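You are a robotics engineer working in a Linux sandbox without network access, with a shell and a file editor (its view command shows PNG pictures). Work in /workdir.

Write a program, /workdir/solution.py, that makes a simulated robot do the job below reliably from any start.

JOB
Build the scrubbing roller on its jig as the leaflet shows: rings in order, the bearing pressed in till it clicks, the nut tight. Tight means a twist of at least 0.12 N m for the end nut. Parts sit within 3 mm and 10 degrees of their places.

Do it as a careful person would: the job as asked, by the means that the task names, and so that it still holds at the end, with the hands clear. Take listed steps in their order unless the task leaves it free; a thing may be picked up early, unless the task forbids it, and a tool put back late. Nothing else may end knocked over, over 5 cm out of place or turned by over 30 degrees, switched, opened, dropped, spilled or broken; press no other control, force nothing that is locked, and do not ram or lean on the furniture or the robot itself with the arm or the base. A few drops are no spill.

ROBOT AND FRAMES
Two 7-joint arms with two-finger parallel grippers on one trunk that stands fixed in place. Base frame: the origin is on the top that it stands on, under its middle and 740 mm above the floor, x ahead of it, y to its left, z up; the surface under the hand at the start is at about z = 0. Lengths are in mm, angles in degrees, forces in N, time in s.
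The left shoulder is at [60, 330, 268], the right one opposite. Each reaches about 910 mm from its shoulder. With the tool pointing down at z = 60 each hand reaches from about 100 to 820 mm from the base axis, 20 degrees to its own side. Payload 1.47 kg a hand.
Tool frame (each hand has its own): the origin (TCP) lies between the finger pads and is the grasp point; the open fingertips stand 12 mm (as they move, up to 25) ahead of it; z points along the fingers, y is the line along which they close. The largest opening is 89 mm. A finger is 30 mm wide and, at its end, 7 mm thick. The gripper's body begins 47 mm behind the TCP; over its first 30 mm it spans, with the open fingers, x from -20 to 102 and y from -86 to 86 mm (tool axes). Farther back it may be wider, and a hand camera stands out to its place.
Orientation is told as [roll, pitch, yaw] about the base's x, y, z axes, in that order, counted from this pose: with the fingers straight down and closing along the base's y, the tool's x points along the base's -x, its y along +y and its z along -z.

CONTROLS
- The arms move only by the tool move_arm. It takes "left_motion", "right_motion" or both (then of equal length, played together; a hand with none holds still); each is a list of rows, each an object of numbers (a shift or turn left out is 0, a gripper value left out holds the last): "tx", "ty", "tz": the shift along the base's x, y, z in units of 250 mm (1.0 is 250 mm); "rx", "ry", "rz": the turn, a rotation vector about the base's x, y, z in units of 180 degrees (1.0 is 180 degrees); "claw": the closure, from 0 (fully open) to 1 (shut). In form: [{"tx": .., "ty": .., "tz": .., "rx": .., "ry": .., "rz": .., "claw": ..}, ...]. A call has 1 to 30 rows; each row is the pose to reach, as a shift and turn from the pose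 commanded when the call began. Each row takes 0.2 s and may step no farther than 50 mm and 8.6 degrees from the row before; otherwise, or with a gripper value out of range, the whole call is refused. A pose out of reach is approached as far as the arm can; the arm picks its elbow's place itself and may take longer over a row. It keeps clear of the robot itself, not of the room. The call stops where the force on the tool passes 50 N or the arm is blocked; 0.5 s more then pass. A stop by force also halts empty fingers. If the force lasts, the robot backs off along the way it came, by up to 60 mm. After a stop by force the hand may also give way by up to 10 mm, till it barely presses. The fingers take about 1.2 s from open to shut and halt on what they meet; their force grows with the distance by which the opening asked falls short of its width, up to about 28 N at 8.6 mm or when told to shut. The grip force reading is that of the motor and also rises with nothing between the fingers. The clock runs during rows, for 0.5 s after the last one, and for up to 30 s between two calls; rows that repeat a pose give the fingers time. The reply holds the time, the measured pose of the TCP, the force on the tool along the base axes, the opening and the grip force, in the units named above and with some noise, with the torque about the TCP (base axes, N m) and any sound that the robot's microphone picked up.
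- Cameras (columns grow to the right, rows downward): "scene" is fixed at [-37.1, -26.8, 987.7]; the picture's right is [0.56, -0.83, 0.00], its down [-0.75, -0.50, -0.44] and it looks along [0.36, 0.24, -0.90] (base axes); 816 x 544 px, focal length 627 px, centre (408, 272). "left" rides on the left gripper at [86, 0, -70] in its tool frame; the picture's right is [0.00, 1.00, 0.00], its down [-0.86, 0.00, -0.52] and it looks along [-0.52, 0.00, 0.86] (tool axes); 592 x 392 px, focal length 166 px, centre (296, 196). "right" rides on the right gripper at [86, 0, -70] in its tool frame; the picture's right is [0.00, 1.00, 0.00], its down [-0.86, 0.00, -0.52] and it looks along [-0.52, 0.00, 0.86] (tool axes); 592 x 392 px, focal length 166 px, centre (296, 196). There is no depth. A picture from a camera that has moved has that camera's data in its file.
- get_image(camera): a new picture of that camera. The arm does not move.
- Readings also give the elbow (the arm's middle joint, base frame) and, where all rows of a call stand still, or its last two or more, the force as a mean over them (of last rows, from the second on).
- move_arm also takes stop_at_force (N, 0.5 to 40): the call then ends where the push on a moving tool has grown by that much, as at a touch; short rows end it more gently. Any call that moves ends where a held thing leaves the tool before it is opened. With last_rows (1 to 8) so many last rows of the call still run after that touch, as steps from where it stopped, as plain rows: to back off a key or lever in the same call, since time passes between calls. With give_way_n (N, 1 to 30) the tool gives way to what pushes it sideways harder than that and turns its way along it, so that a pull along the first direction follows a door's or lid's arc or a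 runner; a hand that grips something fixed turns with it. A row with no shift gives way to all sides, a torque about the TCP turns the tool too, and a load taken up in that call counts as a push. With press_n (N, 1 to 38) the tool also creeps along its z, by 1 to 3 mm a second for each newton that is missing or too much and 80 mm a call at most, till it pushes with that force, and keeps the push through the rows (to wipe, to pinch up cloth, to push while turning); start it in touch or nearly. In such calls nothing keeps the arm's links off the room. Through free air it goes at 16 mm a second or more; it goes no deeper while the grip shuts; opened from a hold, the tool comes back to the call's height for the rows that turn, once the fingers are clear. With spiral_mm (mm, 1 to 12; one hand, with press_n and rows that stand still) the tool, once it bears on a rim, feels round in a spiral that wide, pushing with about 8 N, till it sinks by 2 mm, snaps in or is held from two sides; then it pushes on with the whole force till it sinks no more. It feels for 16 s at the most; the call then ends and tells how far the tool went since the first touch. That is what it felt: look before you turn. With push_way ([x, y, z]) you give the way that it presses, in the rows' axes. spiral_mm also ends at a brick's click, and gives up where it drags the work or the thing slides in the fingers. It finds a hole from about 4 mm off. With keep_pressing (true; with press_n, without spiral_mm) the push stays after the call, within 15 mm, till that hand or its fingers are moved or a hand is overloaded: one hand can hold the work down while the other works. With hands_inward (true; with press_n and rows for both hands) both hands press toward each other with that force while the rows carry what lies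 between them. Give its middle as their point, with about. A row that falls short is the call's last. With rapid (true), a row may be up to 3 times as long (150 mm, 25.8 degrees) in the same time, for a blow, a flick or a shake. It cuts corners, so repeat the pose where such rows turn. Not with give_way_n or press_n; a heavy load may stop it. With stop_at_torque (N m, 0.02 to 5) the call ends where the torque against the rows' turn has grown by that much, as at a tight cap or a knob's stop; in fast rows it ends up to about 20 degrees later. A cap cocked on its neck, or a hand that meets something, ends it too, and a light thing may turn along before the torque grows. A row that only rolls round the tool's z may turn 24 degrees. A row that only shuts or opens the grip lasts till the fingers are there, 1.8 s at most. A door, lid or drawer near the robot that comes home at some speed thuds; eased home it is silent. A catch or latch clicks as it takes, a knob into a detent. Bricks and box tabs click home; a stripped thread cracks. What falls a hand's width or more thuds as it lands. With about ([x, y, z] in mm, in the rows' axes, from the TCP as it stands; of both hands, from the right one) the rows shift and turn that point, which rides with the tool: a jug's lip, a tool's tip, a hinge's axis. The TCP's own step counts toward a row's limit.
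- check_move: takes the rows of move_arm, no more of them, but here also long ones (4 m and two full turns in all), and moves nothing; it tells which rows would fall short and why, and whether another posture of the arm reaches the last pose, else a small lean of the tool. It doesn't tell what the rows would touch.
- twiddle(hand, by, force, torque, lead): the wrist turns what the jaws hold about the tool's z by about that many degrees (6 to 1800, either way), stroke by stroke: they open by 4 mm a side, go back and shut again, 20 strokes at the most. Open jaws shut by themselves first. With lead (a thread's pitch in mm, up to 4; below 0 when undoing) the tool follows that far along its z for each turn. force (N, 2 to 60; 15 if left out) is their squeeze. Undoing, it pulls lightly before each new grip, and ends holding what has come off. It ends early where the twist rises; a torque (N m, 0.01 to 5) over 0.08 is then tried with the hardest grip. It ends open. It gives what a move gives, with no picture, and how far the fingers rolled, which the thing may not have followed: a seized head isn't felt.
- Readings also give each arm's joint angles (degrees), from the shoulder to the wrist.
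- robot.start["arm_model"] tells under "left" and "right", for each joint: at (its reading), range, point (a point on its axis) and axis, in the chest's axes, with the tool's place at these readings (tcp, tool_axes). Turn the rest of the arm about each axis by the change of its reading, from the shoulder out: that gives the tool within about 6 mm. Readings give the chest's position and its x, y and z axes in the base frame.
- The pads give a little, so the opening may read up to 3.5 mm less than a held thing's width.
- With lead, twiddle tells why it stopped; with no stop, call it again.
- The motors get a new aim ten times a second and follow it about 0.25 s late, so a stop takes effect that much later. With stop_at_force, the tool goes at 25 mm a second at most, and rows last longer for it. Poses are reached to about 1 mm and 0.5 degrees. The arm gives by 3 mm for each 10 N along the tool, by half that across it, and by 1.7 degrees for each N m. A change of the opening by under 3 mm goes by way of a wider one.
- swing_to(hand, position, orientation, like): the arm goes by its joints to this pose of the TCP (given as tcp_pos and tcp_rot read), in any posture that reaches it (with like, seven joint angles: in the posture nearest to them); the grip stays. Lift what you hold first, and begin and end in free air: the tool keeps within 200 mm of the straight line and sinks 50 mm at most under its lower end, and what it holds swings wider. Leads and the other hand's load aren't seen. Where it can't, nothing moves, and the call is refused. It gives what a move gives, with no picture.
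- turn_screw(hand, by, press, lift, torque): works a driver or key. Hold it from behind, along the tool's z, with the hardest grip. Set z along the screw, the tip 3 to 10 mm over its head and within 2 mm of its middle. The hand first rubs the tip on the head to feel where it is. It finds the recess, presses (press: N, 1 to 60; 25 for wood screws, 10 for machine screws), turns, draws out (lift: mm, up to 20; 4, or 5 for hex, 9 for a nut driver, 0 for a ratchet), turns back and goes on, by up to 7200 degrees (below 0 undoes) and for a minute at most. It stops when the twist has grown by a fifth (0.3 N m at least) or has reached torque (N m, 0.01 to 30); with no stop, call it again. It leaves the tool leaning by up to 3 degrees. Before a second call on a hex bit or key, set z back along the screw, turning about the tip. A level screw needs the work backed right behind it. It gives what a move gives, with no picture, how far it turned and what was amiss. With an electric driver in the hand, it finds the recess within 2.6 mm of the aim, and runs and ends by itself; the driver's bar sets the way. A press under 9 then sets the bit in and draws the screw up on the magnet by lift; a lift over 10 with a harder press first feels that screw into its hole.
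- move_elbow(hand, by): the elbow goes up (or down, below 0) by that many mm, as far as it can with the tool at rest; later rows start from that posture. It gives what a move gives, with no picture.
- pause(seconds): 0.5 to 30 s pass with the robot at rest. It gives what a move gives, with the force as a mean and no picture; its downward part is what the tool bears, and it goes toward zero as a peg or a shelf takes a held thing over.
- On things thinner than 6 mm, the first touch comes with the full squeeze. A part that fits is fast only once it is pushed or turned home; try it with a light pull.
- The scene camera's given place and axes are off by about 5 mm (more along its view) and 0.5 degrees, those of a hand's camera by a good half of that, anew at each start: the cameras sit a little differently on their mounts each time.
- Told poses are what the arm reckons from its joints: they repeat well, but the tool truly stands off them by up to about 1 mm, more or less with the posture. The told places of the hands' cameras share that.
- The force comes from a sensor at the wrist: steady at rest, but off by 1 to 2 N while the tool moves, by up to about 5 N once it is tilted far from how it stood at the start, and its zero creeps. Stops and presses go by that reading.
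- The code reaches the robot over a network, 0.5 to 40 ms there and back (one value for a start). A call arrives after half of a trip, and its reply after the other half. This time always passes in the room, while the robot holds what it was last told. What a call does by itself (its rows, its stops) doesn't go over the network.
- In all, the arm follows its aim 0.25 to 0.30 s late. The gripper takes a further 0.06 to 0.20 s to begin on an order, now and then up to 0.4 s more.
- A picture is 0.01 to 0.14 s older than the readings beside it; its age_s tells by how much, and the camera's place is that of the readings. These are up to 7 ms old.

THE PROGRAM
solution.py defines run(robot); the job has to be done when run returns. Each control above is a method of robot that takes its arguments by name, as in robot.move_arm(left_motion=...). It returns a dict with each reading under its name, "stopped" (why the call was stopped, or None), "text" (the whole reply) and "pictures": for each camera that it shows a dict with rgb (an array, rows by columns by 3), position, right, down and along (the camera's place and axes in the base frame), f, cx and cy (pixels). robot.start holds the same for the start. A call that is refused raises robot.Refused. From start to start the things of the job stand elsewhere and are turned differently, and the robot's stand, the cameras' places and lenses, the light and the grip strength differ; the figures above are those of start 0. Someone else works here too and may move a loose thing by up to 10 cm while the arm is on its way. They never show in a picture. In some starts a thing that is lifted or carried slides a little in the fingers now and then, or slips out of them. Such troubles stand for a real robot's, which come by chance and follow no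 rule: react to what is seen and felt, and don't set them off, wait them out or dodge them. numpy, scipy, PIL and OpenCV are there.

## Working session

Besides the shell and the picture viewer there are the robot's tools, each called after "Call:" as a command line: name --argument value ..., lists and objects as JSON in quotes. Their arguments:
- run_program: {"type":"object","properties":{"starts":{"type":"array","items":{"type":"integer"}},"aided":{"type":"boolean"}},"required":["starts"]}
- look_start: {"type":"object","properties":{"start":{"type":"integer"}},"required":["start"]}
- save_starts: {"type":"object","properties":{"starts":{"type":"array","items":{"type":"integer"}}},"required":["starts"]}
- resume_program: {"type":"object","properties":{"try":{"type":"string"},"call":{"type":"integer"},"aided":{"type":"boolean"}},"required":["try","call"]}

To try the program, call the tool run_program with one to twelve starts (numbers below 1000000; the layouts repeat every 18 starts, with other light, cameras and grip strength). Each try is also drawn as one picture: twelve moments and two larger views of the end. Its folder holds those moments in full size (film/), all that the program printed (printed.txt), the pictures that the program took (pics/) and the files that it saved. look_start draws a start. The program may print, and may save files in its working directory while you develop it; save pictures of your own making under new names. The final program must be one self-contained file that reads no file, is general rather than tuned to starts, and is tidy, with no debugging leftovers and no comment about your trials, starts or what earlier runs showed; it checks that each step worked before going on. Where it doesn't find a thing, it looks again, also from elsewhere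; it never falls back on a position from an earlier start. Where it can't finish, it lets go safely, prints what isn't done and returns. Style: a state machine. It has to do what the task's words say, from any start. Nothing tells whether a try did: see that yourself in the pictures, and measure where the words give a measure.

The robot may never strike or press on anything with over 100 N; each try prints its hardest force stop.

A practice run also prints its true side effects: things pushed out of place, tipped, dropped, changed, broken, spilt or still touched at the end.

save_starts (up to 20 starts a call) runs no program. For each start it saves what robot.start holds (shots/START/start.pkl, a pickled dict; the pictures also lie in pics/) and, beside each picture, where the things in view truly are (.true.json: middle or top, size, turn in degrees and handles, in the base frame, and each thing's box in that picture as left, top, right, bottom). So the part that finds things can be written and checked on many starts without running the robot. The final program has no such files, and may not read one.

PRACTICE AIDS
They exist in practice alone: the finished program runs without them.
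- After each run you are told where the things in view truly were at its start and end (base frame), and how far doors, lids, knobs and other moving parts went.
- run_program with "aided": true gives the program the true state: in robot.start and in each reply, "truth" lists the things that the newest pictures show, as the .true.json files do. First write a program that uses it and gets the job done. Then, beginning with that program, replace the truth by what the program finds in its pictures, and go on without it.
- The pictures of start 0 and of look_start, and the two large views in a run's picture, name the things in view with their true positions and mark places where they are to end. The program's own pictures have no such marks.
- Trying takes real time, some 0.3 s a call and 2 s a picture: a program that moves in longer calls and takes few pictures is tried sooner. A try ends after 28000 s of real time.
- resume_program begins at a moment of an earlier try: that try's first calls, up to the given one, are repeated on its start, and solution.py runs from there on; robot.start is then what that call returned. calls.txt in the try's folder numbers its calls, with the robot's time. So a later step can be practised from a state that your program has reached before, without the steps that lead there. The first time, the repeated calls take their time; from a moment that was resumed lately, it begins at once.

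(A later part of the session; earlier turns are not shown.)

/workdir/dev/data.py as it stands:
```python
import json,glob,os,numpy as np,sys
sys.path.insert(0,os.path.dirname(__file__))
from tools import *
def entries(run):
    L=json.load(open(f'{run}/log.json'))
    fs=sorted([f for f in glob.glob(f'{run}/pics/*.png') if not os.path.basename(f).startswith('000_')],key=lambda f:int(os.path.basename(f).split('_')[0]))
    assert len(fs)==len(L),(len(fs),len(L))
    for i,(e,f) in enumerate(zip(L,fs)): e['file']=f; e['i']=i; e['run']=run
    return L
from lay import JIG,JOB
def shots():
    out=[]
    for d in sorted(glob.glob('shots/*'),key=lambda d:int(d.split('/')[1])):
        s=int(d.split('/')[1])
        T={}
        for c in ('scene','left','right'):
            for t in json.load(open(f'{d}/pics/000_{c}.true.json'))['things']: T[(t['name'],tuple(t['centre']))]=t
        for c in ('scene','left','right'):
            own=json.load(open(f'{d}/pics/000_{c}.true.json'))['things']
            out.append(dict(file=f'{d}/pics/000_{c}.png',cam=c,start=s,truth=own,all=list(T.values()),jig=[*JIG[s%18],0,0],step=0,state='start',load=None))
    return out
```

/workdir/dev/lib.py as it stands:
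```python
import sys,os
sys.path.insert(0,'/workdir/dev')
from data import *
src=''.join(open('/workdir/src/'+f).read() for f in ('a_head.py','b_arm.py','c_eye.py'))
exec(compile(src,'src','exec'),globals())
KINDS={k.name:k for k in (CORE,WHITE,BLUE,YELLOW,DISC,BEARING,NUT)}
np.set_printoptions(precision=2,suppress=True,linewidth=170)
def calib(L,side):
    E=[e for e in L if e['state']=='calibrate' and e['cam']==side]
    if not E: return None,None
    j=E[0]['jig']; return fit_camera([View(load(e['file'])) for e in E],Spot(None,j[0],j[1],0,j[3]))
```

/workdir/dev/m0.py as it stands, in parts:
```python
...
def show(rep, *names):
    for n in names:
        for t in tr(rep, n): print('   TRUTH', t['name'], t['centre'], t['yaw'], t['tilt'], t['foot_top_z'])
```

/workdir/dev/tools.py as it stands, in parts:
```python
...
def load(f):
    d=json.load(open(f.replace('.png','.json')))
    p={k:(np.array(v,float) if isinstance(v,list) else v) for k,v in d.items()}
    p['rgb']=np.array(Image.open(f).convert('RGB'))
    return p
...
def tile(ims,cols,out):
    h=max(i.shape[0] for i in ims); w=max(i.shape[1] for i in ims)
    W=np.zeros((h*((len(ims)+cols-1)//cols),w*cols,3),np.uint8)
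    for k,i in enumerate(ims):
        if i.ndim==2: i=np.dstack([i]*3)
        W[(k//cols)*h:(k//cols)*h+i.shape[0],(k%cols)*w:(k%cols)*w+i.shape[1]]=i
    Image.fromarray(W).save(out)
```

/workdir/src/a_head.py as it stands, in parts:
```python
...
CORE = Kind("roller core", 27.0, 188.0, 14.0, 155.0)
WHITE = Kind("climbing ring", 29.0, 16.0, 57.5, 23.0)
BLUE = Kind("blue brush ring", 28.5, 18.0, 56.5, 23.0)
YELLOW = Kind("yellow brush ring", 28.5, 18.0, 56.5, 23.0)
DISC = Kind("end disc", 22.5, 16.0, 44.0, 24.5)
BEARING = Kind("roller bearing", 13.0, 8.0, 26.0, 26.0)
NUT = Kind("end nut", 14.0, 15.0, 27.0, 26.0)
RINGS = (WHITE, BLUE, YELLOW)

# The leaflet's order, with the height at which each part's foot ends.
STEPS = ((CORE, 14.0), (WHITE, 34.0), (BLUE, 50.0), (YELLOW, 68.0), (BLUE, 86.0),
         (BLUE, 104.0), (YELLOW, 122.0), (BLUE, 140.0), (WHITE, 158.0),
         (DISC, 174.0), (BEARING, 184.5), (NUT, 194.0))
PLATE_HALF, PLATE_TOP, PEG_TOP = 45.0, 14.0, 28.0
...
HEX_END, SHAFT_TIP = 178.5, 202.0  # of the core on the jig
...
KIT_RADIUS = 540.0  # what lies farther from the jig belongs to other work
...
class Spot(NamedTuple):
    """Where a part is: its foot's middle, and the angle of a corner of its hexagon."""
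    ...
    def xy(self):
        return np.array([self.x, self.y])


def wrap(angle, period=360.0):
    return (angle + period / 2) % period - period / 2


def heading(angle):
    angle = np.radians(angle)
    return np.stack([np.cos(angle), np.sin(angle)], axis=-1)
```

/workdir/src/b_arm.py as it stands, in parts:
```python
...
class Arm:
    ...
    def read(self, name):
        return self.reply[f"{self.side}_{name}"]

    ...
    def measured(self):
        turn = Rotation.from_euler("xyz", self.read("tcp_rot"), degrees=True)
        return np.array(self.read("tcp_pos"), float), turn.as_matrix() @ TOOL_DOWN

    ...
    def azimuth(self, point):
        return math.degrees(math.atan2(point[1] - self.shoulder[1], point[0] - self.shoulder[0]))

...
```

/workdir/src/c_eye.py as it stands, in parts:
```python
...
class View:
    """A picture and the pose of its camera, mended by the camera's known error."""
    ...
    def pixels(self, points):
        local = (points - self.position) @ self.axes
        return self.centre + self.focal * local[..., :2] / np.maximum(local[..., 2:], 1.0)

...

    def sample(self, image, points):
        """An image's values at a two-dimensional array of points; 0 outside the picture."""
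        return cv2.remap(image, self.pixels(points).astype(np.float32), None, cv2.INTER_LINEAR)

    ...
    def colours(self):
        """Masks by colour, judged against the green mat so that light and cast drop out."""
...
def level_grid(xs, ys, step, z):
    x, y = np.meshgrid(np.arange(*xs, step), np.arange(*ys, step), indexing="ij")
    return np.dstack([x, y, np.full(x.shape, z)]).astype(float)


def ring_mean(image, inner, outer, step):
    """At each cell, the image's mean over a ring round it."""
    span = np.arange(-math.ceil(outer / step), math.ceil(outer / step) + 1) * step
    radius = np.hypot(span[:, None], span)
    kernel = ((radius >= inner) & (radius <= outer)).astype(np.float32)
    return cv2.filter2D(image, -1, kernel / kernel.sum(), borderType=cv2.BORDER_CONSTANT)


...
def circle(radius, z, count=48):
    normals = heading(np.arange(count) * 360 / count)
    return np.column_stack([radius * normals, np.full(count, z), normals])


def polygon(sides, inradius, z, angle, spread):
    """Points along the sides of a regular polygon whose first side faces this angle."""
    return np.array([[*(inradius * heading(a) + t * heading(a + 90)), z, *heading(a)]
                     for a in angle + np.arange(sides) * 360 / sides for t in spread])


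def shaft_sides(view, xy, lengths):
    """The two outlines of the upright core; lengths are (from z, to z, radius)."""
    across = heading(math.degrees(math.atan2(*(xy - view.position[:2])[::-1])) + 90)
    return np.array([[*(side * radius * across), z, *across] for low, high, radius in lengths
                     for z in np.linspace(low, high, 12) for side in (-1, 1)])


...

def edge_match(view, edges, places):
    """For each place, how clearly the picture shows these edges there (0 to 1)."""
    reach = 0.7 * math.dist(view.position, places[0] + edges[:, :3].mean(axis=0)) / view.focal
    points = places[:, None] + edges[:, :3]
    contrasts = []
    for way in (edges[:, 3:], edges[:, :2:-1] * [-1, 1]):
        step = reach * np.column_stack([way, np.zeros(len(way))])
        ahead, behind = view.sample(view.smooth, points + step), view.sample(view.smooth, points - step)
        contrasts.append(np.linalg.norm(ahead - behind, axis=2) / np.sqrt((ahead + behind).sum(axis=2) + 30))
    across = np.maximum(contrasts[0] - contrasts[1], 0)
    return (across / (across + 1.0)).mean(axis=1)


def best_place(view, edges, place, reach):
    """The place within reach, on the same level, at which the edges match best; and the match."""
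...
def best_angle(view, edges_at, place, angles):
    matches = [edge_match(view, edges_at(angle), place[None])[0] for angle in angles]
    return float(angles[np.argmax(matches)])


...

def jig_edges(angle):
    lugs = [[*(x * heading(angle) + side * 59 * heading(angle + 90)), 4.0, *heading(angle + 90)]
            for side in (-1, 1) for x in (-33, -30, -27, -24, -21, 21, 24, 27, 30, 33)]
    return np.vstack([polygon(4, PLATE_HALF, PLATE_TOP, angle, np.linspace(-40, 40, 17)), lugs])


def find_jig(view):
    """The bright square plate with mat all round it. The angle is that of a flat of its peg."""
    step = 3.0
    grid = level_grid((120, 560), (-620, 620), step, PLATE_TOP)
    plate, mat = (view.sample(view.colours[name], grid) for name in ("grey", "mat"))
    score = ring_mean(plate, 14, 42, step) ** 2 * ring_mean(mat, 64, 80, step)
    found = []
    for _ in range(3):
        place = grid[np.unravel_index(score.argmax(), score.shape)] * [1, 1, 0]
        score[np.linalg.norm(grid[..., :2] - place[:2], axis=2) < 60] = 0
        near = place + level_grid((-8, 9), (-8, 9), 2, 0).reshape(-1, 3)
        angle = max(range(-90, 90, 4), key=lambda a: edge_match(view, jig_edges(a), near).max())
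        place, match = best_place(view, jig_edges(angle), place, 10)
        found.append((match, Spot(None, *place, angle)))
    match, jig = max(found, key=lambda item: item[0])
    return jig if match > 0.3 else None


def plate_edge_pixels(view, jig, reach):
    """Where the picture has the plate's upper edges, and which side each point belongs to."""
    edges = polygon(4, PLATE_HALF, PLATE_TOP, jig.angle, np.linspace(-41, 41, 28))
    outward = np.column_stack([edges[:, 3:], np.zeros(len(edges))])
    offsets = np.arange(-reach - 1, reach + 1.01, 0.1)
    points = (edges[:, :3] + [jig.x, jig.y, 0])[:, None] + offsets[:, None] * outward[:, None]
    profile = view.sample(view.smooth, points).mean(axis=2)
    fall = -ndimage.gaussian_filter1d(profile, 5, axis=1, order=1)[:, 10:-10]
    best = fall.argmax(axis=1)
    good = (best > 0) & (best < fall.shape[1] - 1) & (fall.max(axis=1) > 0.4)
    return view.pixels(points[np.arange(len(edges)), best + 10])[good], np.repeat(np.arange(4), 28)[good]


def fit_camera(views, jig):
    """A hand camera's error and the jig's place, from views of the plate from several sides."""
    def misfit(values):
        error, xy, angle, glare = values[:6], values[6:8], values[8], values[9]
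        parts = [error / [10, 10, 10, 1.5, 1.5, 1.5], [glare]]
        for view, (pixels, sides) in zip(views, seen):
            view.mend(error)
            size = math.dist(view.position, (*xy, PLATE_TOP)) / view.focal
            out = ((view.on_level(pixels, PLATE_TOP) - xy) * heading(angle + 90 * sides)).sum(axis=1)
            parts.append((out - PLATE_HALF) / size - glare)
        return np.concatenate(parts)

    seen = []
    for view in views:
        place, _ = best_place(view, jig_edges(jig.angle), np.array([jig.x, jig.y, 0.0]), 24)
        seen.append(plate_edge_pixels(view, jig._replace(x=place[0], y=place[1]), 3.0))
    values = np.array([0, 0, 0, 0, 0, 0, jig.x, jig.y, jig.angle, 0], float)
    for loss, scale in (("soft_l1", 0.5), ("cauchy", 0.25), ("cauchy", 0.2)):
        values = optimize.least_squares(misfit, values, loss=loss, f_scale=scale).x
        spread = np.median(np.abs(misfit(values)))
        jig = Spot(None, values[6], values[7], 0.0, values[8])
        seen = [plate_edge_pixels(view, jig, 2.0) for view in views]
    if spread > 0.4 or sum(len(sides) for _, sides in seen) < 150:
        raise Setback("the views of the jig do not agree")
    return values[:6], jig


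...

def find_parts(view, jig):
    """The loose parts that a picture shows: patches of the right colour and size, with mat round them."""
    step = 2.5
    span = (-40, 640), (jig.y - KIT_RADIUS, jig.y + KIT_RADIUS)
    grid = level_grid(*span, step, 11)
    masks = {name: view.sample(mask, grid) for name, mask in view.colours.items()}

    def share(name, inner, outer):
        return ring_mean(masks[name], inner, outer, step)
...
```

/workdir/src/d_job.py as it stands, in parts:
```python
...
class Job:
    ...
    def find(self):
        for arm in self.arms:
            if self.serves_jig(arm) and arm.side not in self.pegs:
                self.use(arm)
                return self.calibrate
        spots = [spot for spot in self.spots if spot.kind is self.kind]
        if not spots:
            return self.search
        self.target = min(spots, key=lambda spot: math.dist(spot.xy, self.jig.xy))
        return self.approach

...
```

```bash
cd /workdir; python3 - <<'EOF'
import re
s=open('src/a_head.py').read()
s=s.replace('''# The leaflet's order''','''# The round edges (radius, height over the foot) by which each part is measured.
CIRCLES = {CORE: ((24.0, 20.0),),
           WHITE: ((13.6, 16.0), (29.0, 16.0)),
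           BLUE: ((15.6, 18.0),),
           YELLOW: ((15.6, 18.0),),
           DISC: ((5.4, 10.5), (13.9, 16.0), (17.6, 16.0), (22.3, 8.0)),
           BEARING: ((5.2, 8.0), (7.4, 8.0), (10.8, 8.0), (13.0, 8.0)),
           NUT: ((4.0, 15.0), (6.0, 15.0), (13.4, 15.0))}

# The leaflet's order''')
open('src/a_head.py','w').write(s)
s=open('src/c_eye.py').read()
a=s.index('def shaft_sides'); b=s.index('def edge_match')
s=s[:a]+'''def shaft_lines(view, spot, offsets, heights):
    """Upright lines beside the core's axis, at these offsets across the line of sight."""
    across = heading(view.azimuth(spot.xy) + 90)
    return np.array([[*(offset * across), z, *across] for offset in offsets for z in heights])


def shaft_corners(view, spot, angle):
    """The corners of the hexagonal shaft that the camera can see."""
    across = heading(view.azimuth(spot.xy) + 90)
    return np.array([[*(8.0 * heading(corner)), z, *across] for corner in angle + np.arange(0, 360, 60)
                     if abs(wrap(corner - view.azimuth(spot.xy))) > 60 for z in np.linspace(90, 160, 15)])


def hex_bore(kind, angle):
    along = np.linspace(-3.2, 3.2, 6)
    return np.vstack([polygon(6, 7.2, kind.height - 1, angle + 30, along),
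                      polygon(6, 8.4, kind.height, angle + 30, 1.2 * along)])


def outline(view, spot):
    """The edges of a part that do not depend on how it is turned."""
    edges = [circle(radius, z) for radius, z in CIRCLES[spot.kind]]
    if spot.kind is CORE:
        edges.append(shaft_lines(view, spot, (-7.6, 7.6), np.linspace(45, 160, 16)))
    if spot.kind in RINGS:
        edges.append(circle(7.5, spot.kind.height - 1))
    return np.vstack(edges)


'''+s[b:]
s=s.replace('''    def sample(self''','''    def azimuth(self, xy):
        return math.degrees(math.atan2(xy[1] - self.position[1], xy[0] - self.position[0]))

    def sample(self''')
s+='''

def measure_part(view, spot, reach):
    """The exact place and angle of a part near a spot, from a close picture; None if it is not there."""
    edges = outline(view, spot)
    place, match = best_place(view, edges, np.array(spot[1:4], float), reach)
    spot = Spot(spot.kind, *place)
    if spot.kind in RINGS:
        angle = best_angle(view, lambda a: hex_bore(spot.kind, a), place, np.arange(0, 60, 1.0))
        spot = spot._replace(angle=angle)
    if spot.kind is CORE:
        place, _ = best_place(view, shaft_lines(view, spot, (-7.6, 7.6), np.linspace(90, 160, 16)), place, 0)
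        spot = spot._replace(angle=best_angle(view, lambda a: shaft_corners(view, spot, a), place, np.arange(0, 60, 1.0)))
    return spot, match
'''
open('src/c_eye.py','w').write(s)
EOF
cat > dev/ev_measure.py <<'EOF'
import sys,time,collections; sys.path.insert(0,'dev')
from lib import *
R=collections.defaultdict(list); rng=np.random.default_rng(0)
for run in sys.argv[1:]:
    L=entries(run); err={s:calib(L,s)[0] for s in ('left','right')}
    for e in L:
        if e['state'] not in('close_in','line_up') or not e['truth']: continue
        kind=STEPS[e['step']][0]; v=View(load(e['file']),err[e['cam']]); tcp=np.array(e['tcp'])
        ts=[t for t in e['truth'] if t['name']==kind.name]
        if not ts: continue
        t=min(ts,key=lambda t:math.dist(t['centre'],tcp))
        if math.dist(t['centre'][:2],tcp[:2])>30: continue
        z=tcp[2]-kind.hold if e['state']=='line_up' else 0
        s,m=measure_part(v,Spot(kind,*(t['centre'][:2]+rng.uniform(-6,6,2)),z),12)
        d=s.xy-t['centre'][:2]; y=e['rot'][2]
        tag=(kind.name,'hand' if z else 'low' if tcp[2]<kind.hold+10 else 'hover', 'lean' if abs(e['rot'][1])>5 else '')
        _,m0=measure_part(v,Spot(kind,*(t['centre'][:2]+45*heading(y+180+rng.uniform(-60,60))),z),12)
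        R[tag].append([d@heading(y),d@heading(y+90),wrap(s.angle-t['yaw'],60),m,m0])
for k in sorted(R):
    a=np.array(R[k]); print(k,len(a),'mean',a.mean(0)[:3],'max',np.abs(a).max(0)[:3],'match min %.2f med %.2f off max %.2f'%(a[:,3].min(),np.median(a[:,3]),a[:,4].max()))
EOF
python3 dev/ev_measure.py runs/016_start0
```

```text
('blue brush ring', 'hand', '') 4 mean [ 0.05  0.31 -0.25] max [0.26 0.94 1.  ] match min 0.47 med 0.50 off max 0.26
('blue brush ring', 'hover', '') 4 mean [-0.16  0.04  1.25] max [0.37 0.24 4.  ] match min 0.51 med 0.55 off max 0.26
('blue brush ring', 'hover', 'lean') 1 mean [-1.23 -0.01 -1.  ] max [1.23 0.01 1.  ] match min 0.56 med 0.56 off max 0.24
('blue brush ring', 'low', '') 4 mean [ 0.45 -0.06 -0.25] max [0.63 0.35 1.  ] match min 0.48 med 0.52 off max 0.22
('climbing ring', 'hand', '') 2 mean [ 0.94 -0.17 -2.  ] max [1.7  0.35 3.  ] match min 0.48 med 0.50 off max 0.14
('climbing ring', 'hover', '') 2 mean [ 0.19  0.2  -0.5 ] max [0.27 1.25 1.  ] match min 0.69 med 0.70 off max 0.10
('climbing ring', 'low', '') 2 mean [ 0.78  0.4  -1.  ] max [1.1  1.46 1.  ] match min 0.60 med 0.61 off max 0.10
('end disc', 'hand', '') 1 mean [ -0.19  -0.33 -30.  ] max [ 0.19  0.33 30.  ] match min 0.45 med 0.45 off max 0.21
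('end disc', 'hover', '') 1 mean [-1.41 -0.47  5.  ] max [1.41 0.47 5.  ] match min 0.52 med 0.52 off max 0.08
('end disc', 'low', '') 1 mean [-0.04 -0.2   5.  ] max [0.04 0.2  5.  ] match min 0.48 med 0.48 off max 0.10
('end nut', 'hand', '') 1 mean [  0.42   0.56 -16.  ] max [ 0.42  0.56 16.  ] match min 0.56 med 0.56 off max 0.08
('end nut', 'hover', '') 1 mean [  0.41  -0.02 -30.  ] max [ 0.41  0.02 30.  ] match min 0.59 med 0.59 off max 0.06
('end nut', 'low', '') 1 mean [  0.85  -0.12 -30.  ] max [ 0.85  0.12 30.  ] match min 0.59 med 0.59 off max 0.07
('roller bearing', 'hand', '') 1 mean [ 0.44 -0.9  29.  ] max [ 0.44  0.9  29.  ] match min 0.59 med 0.59 off max 0.10
('roller bearing', 'hover', '') 1 mean [-0.11 -1.03 13.  ] max [ 0.11  1.03 13.  ] match min 0.75 med 0.75 off max 0.04
('roller bearing', 'low', '') 1 mean [ 0.63 -0.78 13.  ] max [ 0.63  0.78 13.  ] match min 0.73 med 0.73 off max 0.06
('roller core', 'hand', '') 1 mean [-0.08  1.23  5.  ] max [0.08 1.23 5.  ] match min 0.44 med 0.44 off max 0.17
('roller core', 'hover', '') 6 mean [-0.02  0.63  2.17] max [0.85 0.8  6.  ] match min 0.33 med 0.35 off max 0.16
('roller core', 'low', '') 6 mean [-0.52  0.62  1.83] max [1.03 0.96 3.  ] match min 0.41 med 0.42 off max 0.16
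('yellow brush ring', 'hand', '') 2 mean [ 1.2   0.29 -2.  ] max [1.99 0.57 4.  ] match min 0.51 med 0.51 off max 0.21
('yellow brush ring', 'hover', '') 2 mean [ 0.56 -0.2   1.  ] max [0.68 0.29 3.  ] match min 0.57 med 0.61 off max 0.13
('yellow brush ring', 'hover', 'lean') 18 mean [-0.93 -0.29  1.61] max [1.71 0.93 3.  ] match min 0.56 med 0.58 off max 0.28
('yellow brush ring', 'low', '') 2 mean [0.99 0.32 2.  ] max [1.37 0.44 3.  ] match min 0.45 med 0.52 off max 0.16
```

```bash
cd /workdir; cat > dev/ev_find.py <<'EOF'
import sys,time,collections; sys.path.insert(0,'dev')
from lib import *
E=[]
for a in sys.argv[1:]:
    E+=shots() if a=='shots' else [e for e in entries(a) if e['state'] in('survey','search','approach','calibrate','recover') and (e['cam']=='scene' or e['tcp'][2]>200) and e['truth']]
C=collections.Counter(); S=collections.defaultdict(list); bad=[];miss=[]; t0=time.time()
for e in E:
    p=load(e['file']); v=View(p); jig=Spot(None,*(e['jig'] or E[E.index(e)+1]['jig'])[:2])
    T=[t for t in e.get('all',e['truth']) if t['name'] in KINDS and t['foot_top_z'][0]<10]
    sp=[s for s in find_parts(v,jig) if 40<math.dist(s.xy,jig.xy)<KIT_RADIUS]
    for s in sp:
        t=min(T,key=lambda t:math.dist(t['centre'][:2],s.xy)); d=math.dist(t['centre'][:2],s.xy)
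        if d<25 and t['name']==s.kind.name: C[s.kind.name,'ok']+=1; S[s.kind.name].append([s.angle,d])
        else:
            C[s.kind.name,t['name'] if d<25 else 'false']+=1; bad.append((p,s.xy,f"{s.kind.name[:9]} {s.angle:.2f} {e['cam'][0]}{e.get('start',e.get('i'))}"))
    for t in e['truth']:
        if t['name'] in KINDS and t['foot_top_z'][0]<10 and math.dist(t['centre'][:2],v.position[:2])<1.2*v.position[2] and not any(math.dist(s.xy,t['centre'][:2])<25 for s in sp):
            C[t['name'],'miss']+=1; miss.append((p,t['centre'][:2],f"{t['name'][-9:]} {e['cam'][0]}{e.get('start',e.get('i'))}"))
print(len(E),(time.time()-t0)/len(E))
for k in sorted(C): print(k,C[k],end='; ')
print()
for k,a in S.items(): print(k,np.percentile(np.array(a)[:,0],[5,25,50]),np.percentile(np.array(a)[:,1],[50,95]))
for name,B in (('bad',bad),('miss',miss)):
    ims=[]
    for p,xy,txt in B[:60]:
        im=top(p,[*xy,11],60,1.0); cv2.putText(im,txt,(1,10),0,0.35,(255,0,255)); ims.append(im)
    if ims: tile(ims,10,f'v/{name}.png')
EOF
python3 dev/ev_find.py shots; python3 - <<'EOF'
import sys,time; sys.path.insert(0,'dev')
from lib import *
for e in shots():
    if e['cam']=='scene':
        j=find_jig(View(load(e['file']))); print(e['start'], None if j is None else (round(j.x-e['jig'][0]),round(j.y-e['jig'][1]),j.angle),end='; ')
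EOF
```

```text
108 0.1835504549520987
('blue brush ring', 'false') 3; ('blue brush ring', 'miss') 59; ('blue brush ring', 'ok') 328; ('climbing ring', 'false') 3; ('climbing ring', 'miss') 38; ('climbing ring', 'ok') 157; ('end disc', 'false') 29; ('end disc', 'miss') 8; ('end disc', 'ok') 95; ('end disc', 'roller core') 8; ('end nut', 'false') 1; ('end nut', 'miss') 3; ('end nut', 'ok') 106; ('roller bearing', 'false') 120; ('roller bearing', 'miss') 14; ('roller bearing', 'ok') 85; ('roller core', 'blue brush ring') 2; ('roller core', 'end nut') 2; ('roller core', 'false') 193; ('roller core', 'miss') 9; ('roller core', 'ok') 86; ('yellow brush ring', 'miss') 34; ('yellow brush ring', 'ok') 157; 
yellow brush ring [0.78 0.99 1.  ] [ 5.1  16.35]
climbing ring [0.85 1.   1.  ] [ 5.7  14.09]
end nut [0.5 1.  1. ] [ 6.5  17.82]
blue brush ring [0.72 1.   1.  ] [ 5.22 15.2 ]
roller bearing [0.94 0.99 1.  ] [ 5.41 14.42]
end disc [0.76 0.87 0.93] [ 5.15 15.21]
roller core [0.83 0.92 0.95] [ 5.45 13.66]
0 (0, -5, -2); 1 (11, 2, 2); 2 (6, -1, -2); 3 (-2, 6, -2); 4 (-2, -11, 2); 5 (2, -4, -2); 6 (1, -5, -2); 7 (-1, -12, 2); 8 (5, 4, 2); 9 (-3, -3, -2); 10 (-16, 4, 2); 11 (5, 0, -2); 12 (3, 6, 2); 13 (-1, -9, 2); 14 (11, 9, -2); 15 (4, -7, -2); 16 (-13, 0, 2); 17 (9, 0, -2); 118 (8, 5, 2); 119 (-6, 2, -2); 120 (0, -6, -2); 121 (13, 4, -2); 122 (-7, -3, -90); 123 (-8, 1, 2); 124 (0, -2, -90); 125 (3, -10, 2); 126 (2, -7, 2); 127 (2, 1, -2); 128 (-2, 6, 2); 129 (-3, -4, -2); 130 (-13, 23, -2); 131 (12, -9, 2); 132 (-1, -13, 2); 133 (-5, 14, 2); 134 (0, -2, 2); 135 (4, 4, 2); 
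```

View /workdir/v/bad.png

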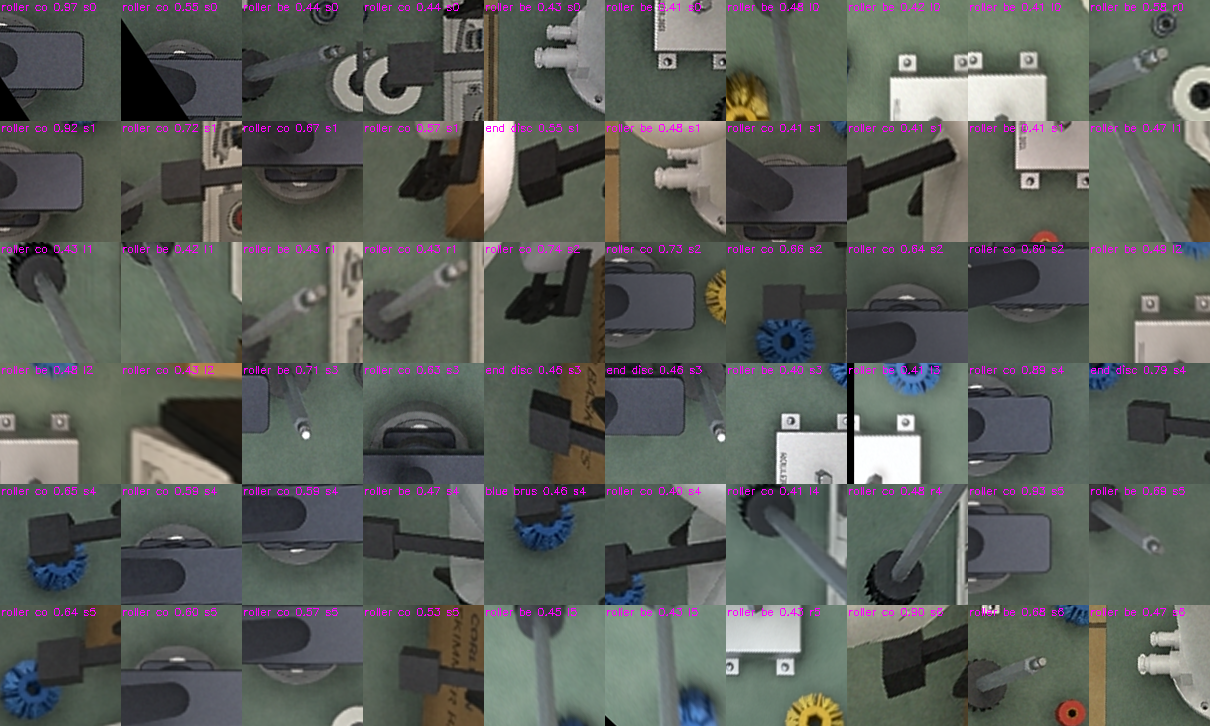

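View /workdir/v/miss.png

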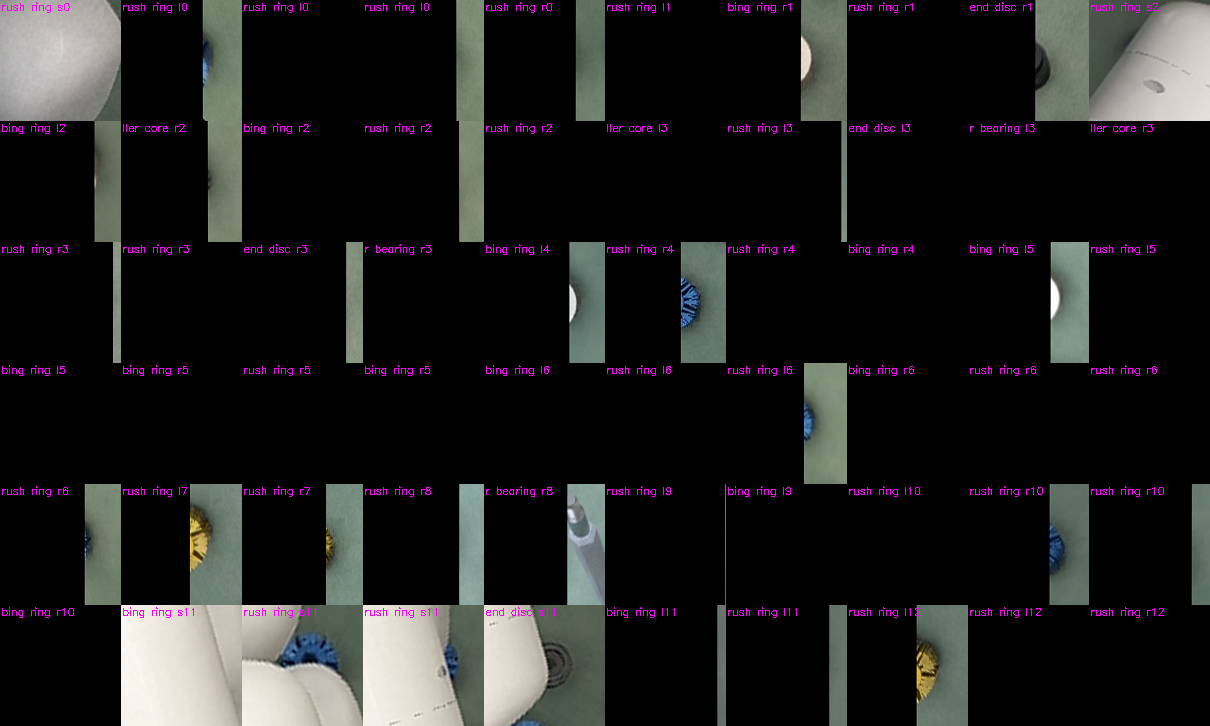

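```bash
cd /workdir; python3 - <<'EOF'
s=open('src/c_eye.py').read()
a=s.index('def find_jig'); b=s.index('def plate_edge_pixels')
s=s[:a]+'''def find_jig(view):
    """The grey square plate with mat all round it. The angle is that of a flat of its peg."""
    step = 3.0
    grid = level_grid((120, 560), (-620, 620), step, PLATE_TOP)
    plate, mat = (view.sample(view.colours[name], grid) for name in ("grey", "mat"))
    score = ring_mean(plate, 14, 42, step) ** 2 * ring_mean(mat, 64, 80, step)
    found = []
    for _ in range(3):
        place = grid[np.unravel_index(score.argmax(), score.shape)] * [1, 1, 0]
        score[np.linalg.norm(grid[..., :2] - place[:2], axis=2) < 60] = 0
        near = place + level_grid((-8, 9), (-8, 9), 2, 0).reshape(-1, 3)
        angle = max(range(-45, 45, 3), key=lambda a: edge_match(view, plate_edges(a), near).max())
        found.append((*best_place(view, plate_edges(angle), place, 10), angle))
    place, match, angle = max(found, key=lambda item: item[1])
    if match < 0.35:
        return None
    return Spot(None, *place, max(angle, angle + 90, key=lambda a: lug_share([view], Spot(None, *place, a))))


def lug_share(views, jig):
    """How much of the jig's four lugs shows if the peg's corners point their way."""
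    lugs = np.array([[[*(jig.xy + x * heading(jig.angle) + y * heading(jig.angle + 90)), 4.0]
                      for x in (-33, -22, 22, 33) for y in (-56, -53, 53, 56)]])
    return np.mean([view.sample(view.colours["grey"], lugs) for view in views])


'''+s[b:]
a=s.index('def jig_edges'); b=s.index('def find_jig')
s=s[:a]+'''def plate_edges(angle, count=17):
    return polygon(4, PLATE_HALF, PLATE_TOP, angle, np.linspace(-41, 41, count))


'''+s[b:]
s=s.replace("polygon(4, PLATE_HALF, PLATE_TOP, jig.angle, np.linspace(-41, 41, 28))","plate_edges(jig.angle, 28)")
s=s.replace("best_place(view, jig_edges(jig.angle), np.array([jig.x, jig.y, 0.0]), 24)","best_place(view, plate_edges(jig.angle), np.array([jig.x, jig.y, 0.0]), 14)")
s=s.replace('''    return values[:6], jig
''','''    return values[:6], max(jig, jig._replace(angle=jig.angle + 90), key=lambda spot: lug_share(views, spot))
''')
a=s.index('def find_parts')
s=s[:a]+'''def behind_stack(view, grid, jig, top):
    """The cells of a level grid that the parts on the jig hide from the camera."""
    hidden = np.zeros(grid.shape[:2], bool)
    for z in np.linspace(PLATE_TOP, SHAFT_TIP + 8, 14) if top > PLATE_TOP else ():
        scale = (view.position[2] - grid[0, 0, 2]) / (view.position[2] - z)
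        middle = view.position[:2] + scale * (jig.xy - view.position[:2])
        hidden |= np.linalg.norm(grid[..., :2] - middle, axis=2) < scale * (34 if z < top + 15 else 14)
    return hidden


def find_parts(view, jig, top):
    """The loose parts that a picture shows: patches of the right colour and size, with mat round them."""
    step = 2.5
    span = (-40, 640), (jig.y - KIT_RADIUS, jig.y + KIT_RADIUS)
    grid = level_grid(*span, step, 11)
    masks = {name: view.sample(mask, grid) for name, mask in view.colours.items()}
    hidden = behind_stack(view, grid, jig, top)
    for name, mask in masks.items():
        mask[hidden] = name == "mat"
    on_plate = np.linalg.norm(grid[..., :2] - jig.xy, axis=2) < 68
    masks["clear"] = np.maximum(masks["mat"], on_plate)

    def share(name, inner, outer, low=0.0, high=1.0):
        return np.clip((ring_mean(masks[name], inner, outer, step) - low) / (high - low), 0, 1)

    shaft = np.mean([view.sample(view.colours["grey"], level_grid(*span, step, z))
                     for z in range(60, 170, 25)], axis=0)
    shaft = cv2.dilate(shaft, np.ones((3, 3)))
    free = share("clear", 36, 46, 0.1, 0.7)
    scores = {
        BLUE: share("blue", 9, 26) * free,
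        YELLOW: share("yellow", 9, 26) * free,
        WHITE: share("white", 17, 26) * share("dark", 0, 11, 0, 0.7) * free,
        NUT: share("red", 6, 12, 0, 0.8) * share("clear", 20, 30, 0.1, 0.6),
        BEARING: share("grey", 5, 12) * share("mat", 17, 26, 0.3, 0.85),
        DISC: share("dark", 7, 20) * share("clear", 26, 33, 0.2, 0.85) * (1 - 0.25 * shaft),
        CORE: share("dark", 10, 26) * share("clear", 33, 43, 0.3, 0.75) * (0.3 + 0.7 * shaft),
    }
    kinds, stack = list(scores), np.array(list(scores.values()))
    askew = np.linalg.norm(grid[..., :2] - view.position[:2], axis=2) > 1.25 * view.position[2]
    from_jig = np.linalg.norm(grid[..., :2] - jig.xy, axis=2)
    stack[:, askew | (from_jig < 40) | (from_jig > KIT_RADIUS) | (np.linalg.norm(grid[..., :2], axis=2) < 70)] = 0
    spots = []
    while stack.max() > 0.5:
        index, row, column = np.unravel_index(stack.argmax(), stack.shape)
        spot = Spot(kinds[index], *grid[row, column, :2])
        near = np.linalg.norm(grid[..., :2] - spot.xy, axis=2) < spot.kind.radius + 12
        place, match = best_place(view, outline(view, spot), np.array([*spot.xy, 0.0]), 7)
        spots.append(spot._replace(angle=(float(stack.max()),match)))
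        stack[:, near] = 0
    return spots


def measure_part(view, spot, reach):
    """The exact place and angle of a part near a spot, from a close picture; None if it is not there."""
    place, match = best_place(view, outline(view, spot), np.array(spot[1:4], float), reach)
    spot = Spot(spot.kind, *place)
    angles = np.arange(0, 60, 1.0)
    if spot.kind in RINGS:
        spot = spot._replace(angle=best_angle(view, lambda a: hex_bore(spot.kind, a), place, angles))
    if spot.kind is CORE:
        place, _ = best_place(view, shaft_lines(view, spot, 7.6, 90, 160), place, 0)
        spot = spot._replace(angle=best_angle(view, lambda a: shaft_corners(view, spot, a), place, angles))
    return spot, match


def tip_edges(view, spot):
    """The edges of the core's upper end: thread, journal and the end of the hexagon."""
    return np.vstack([circle(3.6, CORE.height), shaft_lines(view, spot, 4.0, 180, 187),
                      shaft_lines(view, spot, 5.0, 168, 178)])


def height_on_jig(view, kind, peg, seat):
    """The height of the foot of the uppermost such part on the jig's axis; None if there is none."""
    spot = Spot(kind, *peg.xy)
    edges = tip_edges(view, spot) if kind is CORE else outline(view, spot)
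    heights = np.arange(seat - 24, seat + 20 if kind is CORE else SHAFT_TIP + 4, 0.5)
    across = np.append(heading(view.azimuth(peg.xy) + 90), 0)
    axis = np.array([[*peg.xy, z] for z in heights])
    matches = np.max([edge_match(view, edges, axis + shift * across) for shift in np.arange(-2, 2.1, 0.5)], axis=0)
    return heights, matches
'''
a=s.index('def shaft_lines'); b=s.index('def shaft_corners')
s=s[:a]+'''def shaft_lines(view, spot, radius, low, high):
    """The two sides of a length of the upright core, as the camera sees them."""
    across = heading(view.azimuth(spot.xy) + 90)
    return np.array([[*(side * radius * across), z, *across]
                     for side in (-1, 1) for z in np.linspace(low, high, 14)])


'''+s[b:]
s=s.replace("shaft_lines(view, spot, (-7.6, 7.6), np.linspace(45, 160, 16))","shaft_lines(view, spot, 7.6, 45, 160)")
open('src/c_eye.py','w').write(s)
s=open('dev/ev_find.py').read()
s=s.replace("sp=[s for s in find_parts(v,jig) if 40<math.dist(s.xy,jig.xy)<KIT_RADIUS]","sp=find_parts(v,jig,STEPS[e['step']][1])").replace("append([s.angle,d])","append([*s.angle,d])").replace('{s.angle:.2f}','{s.angle[0]:.2f} {s.angle[1]:.2f}').replace("{s.kind.name[:9]}","{s.kind.name[-4:]}")
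s=s.replace("print(k,np.percentile(np.array(a)[:,0],[5,25,50]),np.percentile(np.array(a)[:,1],[50,95]))","print(k,np.percentile(np.array(a)[:,0],[0,5,25,50]),np.percentile(np.array(a)[:,1],[0,5,25,50]),np.percentile(np.array(a)[:,2],[50,95]))")
s=s.replace("and math.dist(t['centre'][:2],v.position[:2])<1.2*v.position[2] and","and math.dist(t['centre'][:2],v.position[:2])<1.2*v.position[2] and (np.abs(v.pixels(np.array(t['centre']))-v.centre)<v.centre-22).all() and")
open('dev/ev_find.py','w').write(s)
EOF
python3 dev/ev_find.py shots runs/016_start0; python3 - <<'EOF'
import sys,time; sys.path.insert(0,'dev')
from lib import *
print([(e['start'],j and j.angle) for e in shots() if e['cam']=='scene' for j in [find_jig(View(load(e['file'])))] if not j or abs(j.angle)>3])
L=entries('runs/016_start0'); cal={s:calib(L,s) for s in ('left','right')}
for e in L:
    if e['state']=='check' or (e['state']=='line_up' and e['step']>=10):
        err,peg=cal[e['cam']]; v=View(load(e['file']),err); kind,seat=STEPS[e['step']]
        if e['state']=='line_up':
            print('tip',best_place(v,tip_edges(v,peg),np.array([*peg.xy,14.]),3),best_place(v,circle(3.6,188),np.array([*peg.xy,14.]),3),peg.xy); continue
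        h,m=height_on_jig(v,kind,peg,seat); k=m.argmax(); o=np.where(np.abs(h-h[k])>7,m,0)
        print(kind.name,seat,e['tcp'][2],'->',h[k],round(m[k],2),'second',h[o.argmax()],round(o.max(),2), '| next kind absent:',[(h[m.argmax()]-STEPS[e['step']+1][1],round(m.max(),2)) for h,m in [height_on_jig(v,STEPS[e['step']+1][0],peg,STEPS[e['step']+1][1])]] if e['step']<11 else '')
EOF
```

```text
152 0.31045313257920115
('blue brush ring', 'false') 2; ('blue brush ring', 'miss') 15; ('blue brush ring', 'ok') 386; ('climbing ring', 'miss') 3; ('climbing ring', 'ok') 178; ('end disc', 'end nut') 1; ('end disc', 'false') 32; ('end disc', 'ok') 123; ('end disc', 'roller core') 7; ('end nut', 'miss') 1; ('end nut', 'ok') 119; ('roller bearing', 'end disc') 2; ('roller bearing', 'end nut') 1; ('roller bearing', 'false') 638; ('roller bearing', 'ok') 104; ('roller core', 'false') 77; ('roller core', 'miss') 1; ('roller core', 'ok') 95; ('yellow brush ring', 'false') 1; ('yellow brush ring', 'miss') 4; ('yellow brush ring', 'ok') 197; 
yellow brush ring [0.51 0.82 1.   1.  ] [0.42 0.59 0.64 0.67] [ 4.3  14.97]
climbing ring [0.52 0.96 1.   1.  ] [0.42 0.65 0.69 0.73] [ 5.52 13.92]
end nut [0.58 1.   1.   1.  ] [0.3  0.57 0.62 0.65] [ 5.7  13.87]
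blue brush ring [0.51 0.69 1.   1.  ] [0.18 0.43 0.53 0.57] [ 4.53 14.97]
roller bearing [0.9  0.95 0.99 1.  ] [0.25 0.28 0.38 0.48] [ 4.57 13.33]
end disc [0.51 0.83 0.9  0.96] [0.34 0.36 0.44 0.5 ] [ 4.53 14.87]
roller core [0.68 0.83 0.93 0.95] [0.27 0.29 0.35 0.4 ] [ 4.72 13.54]
[]
roller core 14.0 258.1 -> 14.0 0.35 second 3.5 0.27 | next kind absent: [(np.float64(14.0), np.float32(0.23))]
climbing ring 34.0 159.0 -> 35.0 0.45 second 27.5 0.28 | next kind absent: [(np.float64(-15.0), np.float32(0.31))]
blue brush ring 50.0 159.5 -> 50.0 0.28 second 164.5 0.2 | next kind absent: [(np.float64(-18.5), np.float32(0.27))]
yellow brush ring 68.0 158.7 -> 66.5 0.31 second 164.0 0.21 | next kind absent: [(np.float64(-19.5), np.float32(0.3))]
blue brush ring 86.0 158.8 -> 85.5 0.24 second 164.0 0.21 | next kind absent: [(np.float64(-18.0), np.float32(0.23))]
blue brush ring 104.0 159.1 -> 104.0 0.33 second 154.5 0.2 | next kind absent: [(np.float64(-18.0), np.float32(0.32))]
yellow brush ring 122.0 159.1 -> 122.5 0.36 second 131.5 0.19 | next kind absent: [(np.float64(-17.5), np.float32(0.35))]
blue brush ring 140.0 164.0 -> 140.5 0.34 second 116.0 0.26 | next kind absent: [(np.float64(-16.5), np.float32(0.2))]
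climbing ring 158.0 181.6 -> 158.5 0.33 second 151.0 0.16 | next kind absent: [(np.float64(-15.5), np.float32(0.24))]
end disc 174.0 198.9 -> 174.5 0.44 second 167.0 0.25 | next kind absent: [(np.float64(2.0), np.float32(0.29))]
tip (array([350.07, 200.86,  14.  ]), np.float32(0.6333074)) (array([350.07, 201.06,  14.  ]), np.float32(0.71723557)) [350.47 200.26]
roller bearing 184.5 248.7 -> 185.5 0.61 second 193.0 0.36 | next kind absent: [(np.float64(-17.0), np.float32(0.44))]
tip (array([350.67, 201.06,  14.  ]), np.float32(0.3779079)) (array([350.67, 201.26,  14.  ]), np.float32(0.43412712)) [350.47 200.26]
end nut 194.0 223.0 -> 195.5 0.52 second 171.5 0.22 | next kind absent: 
```

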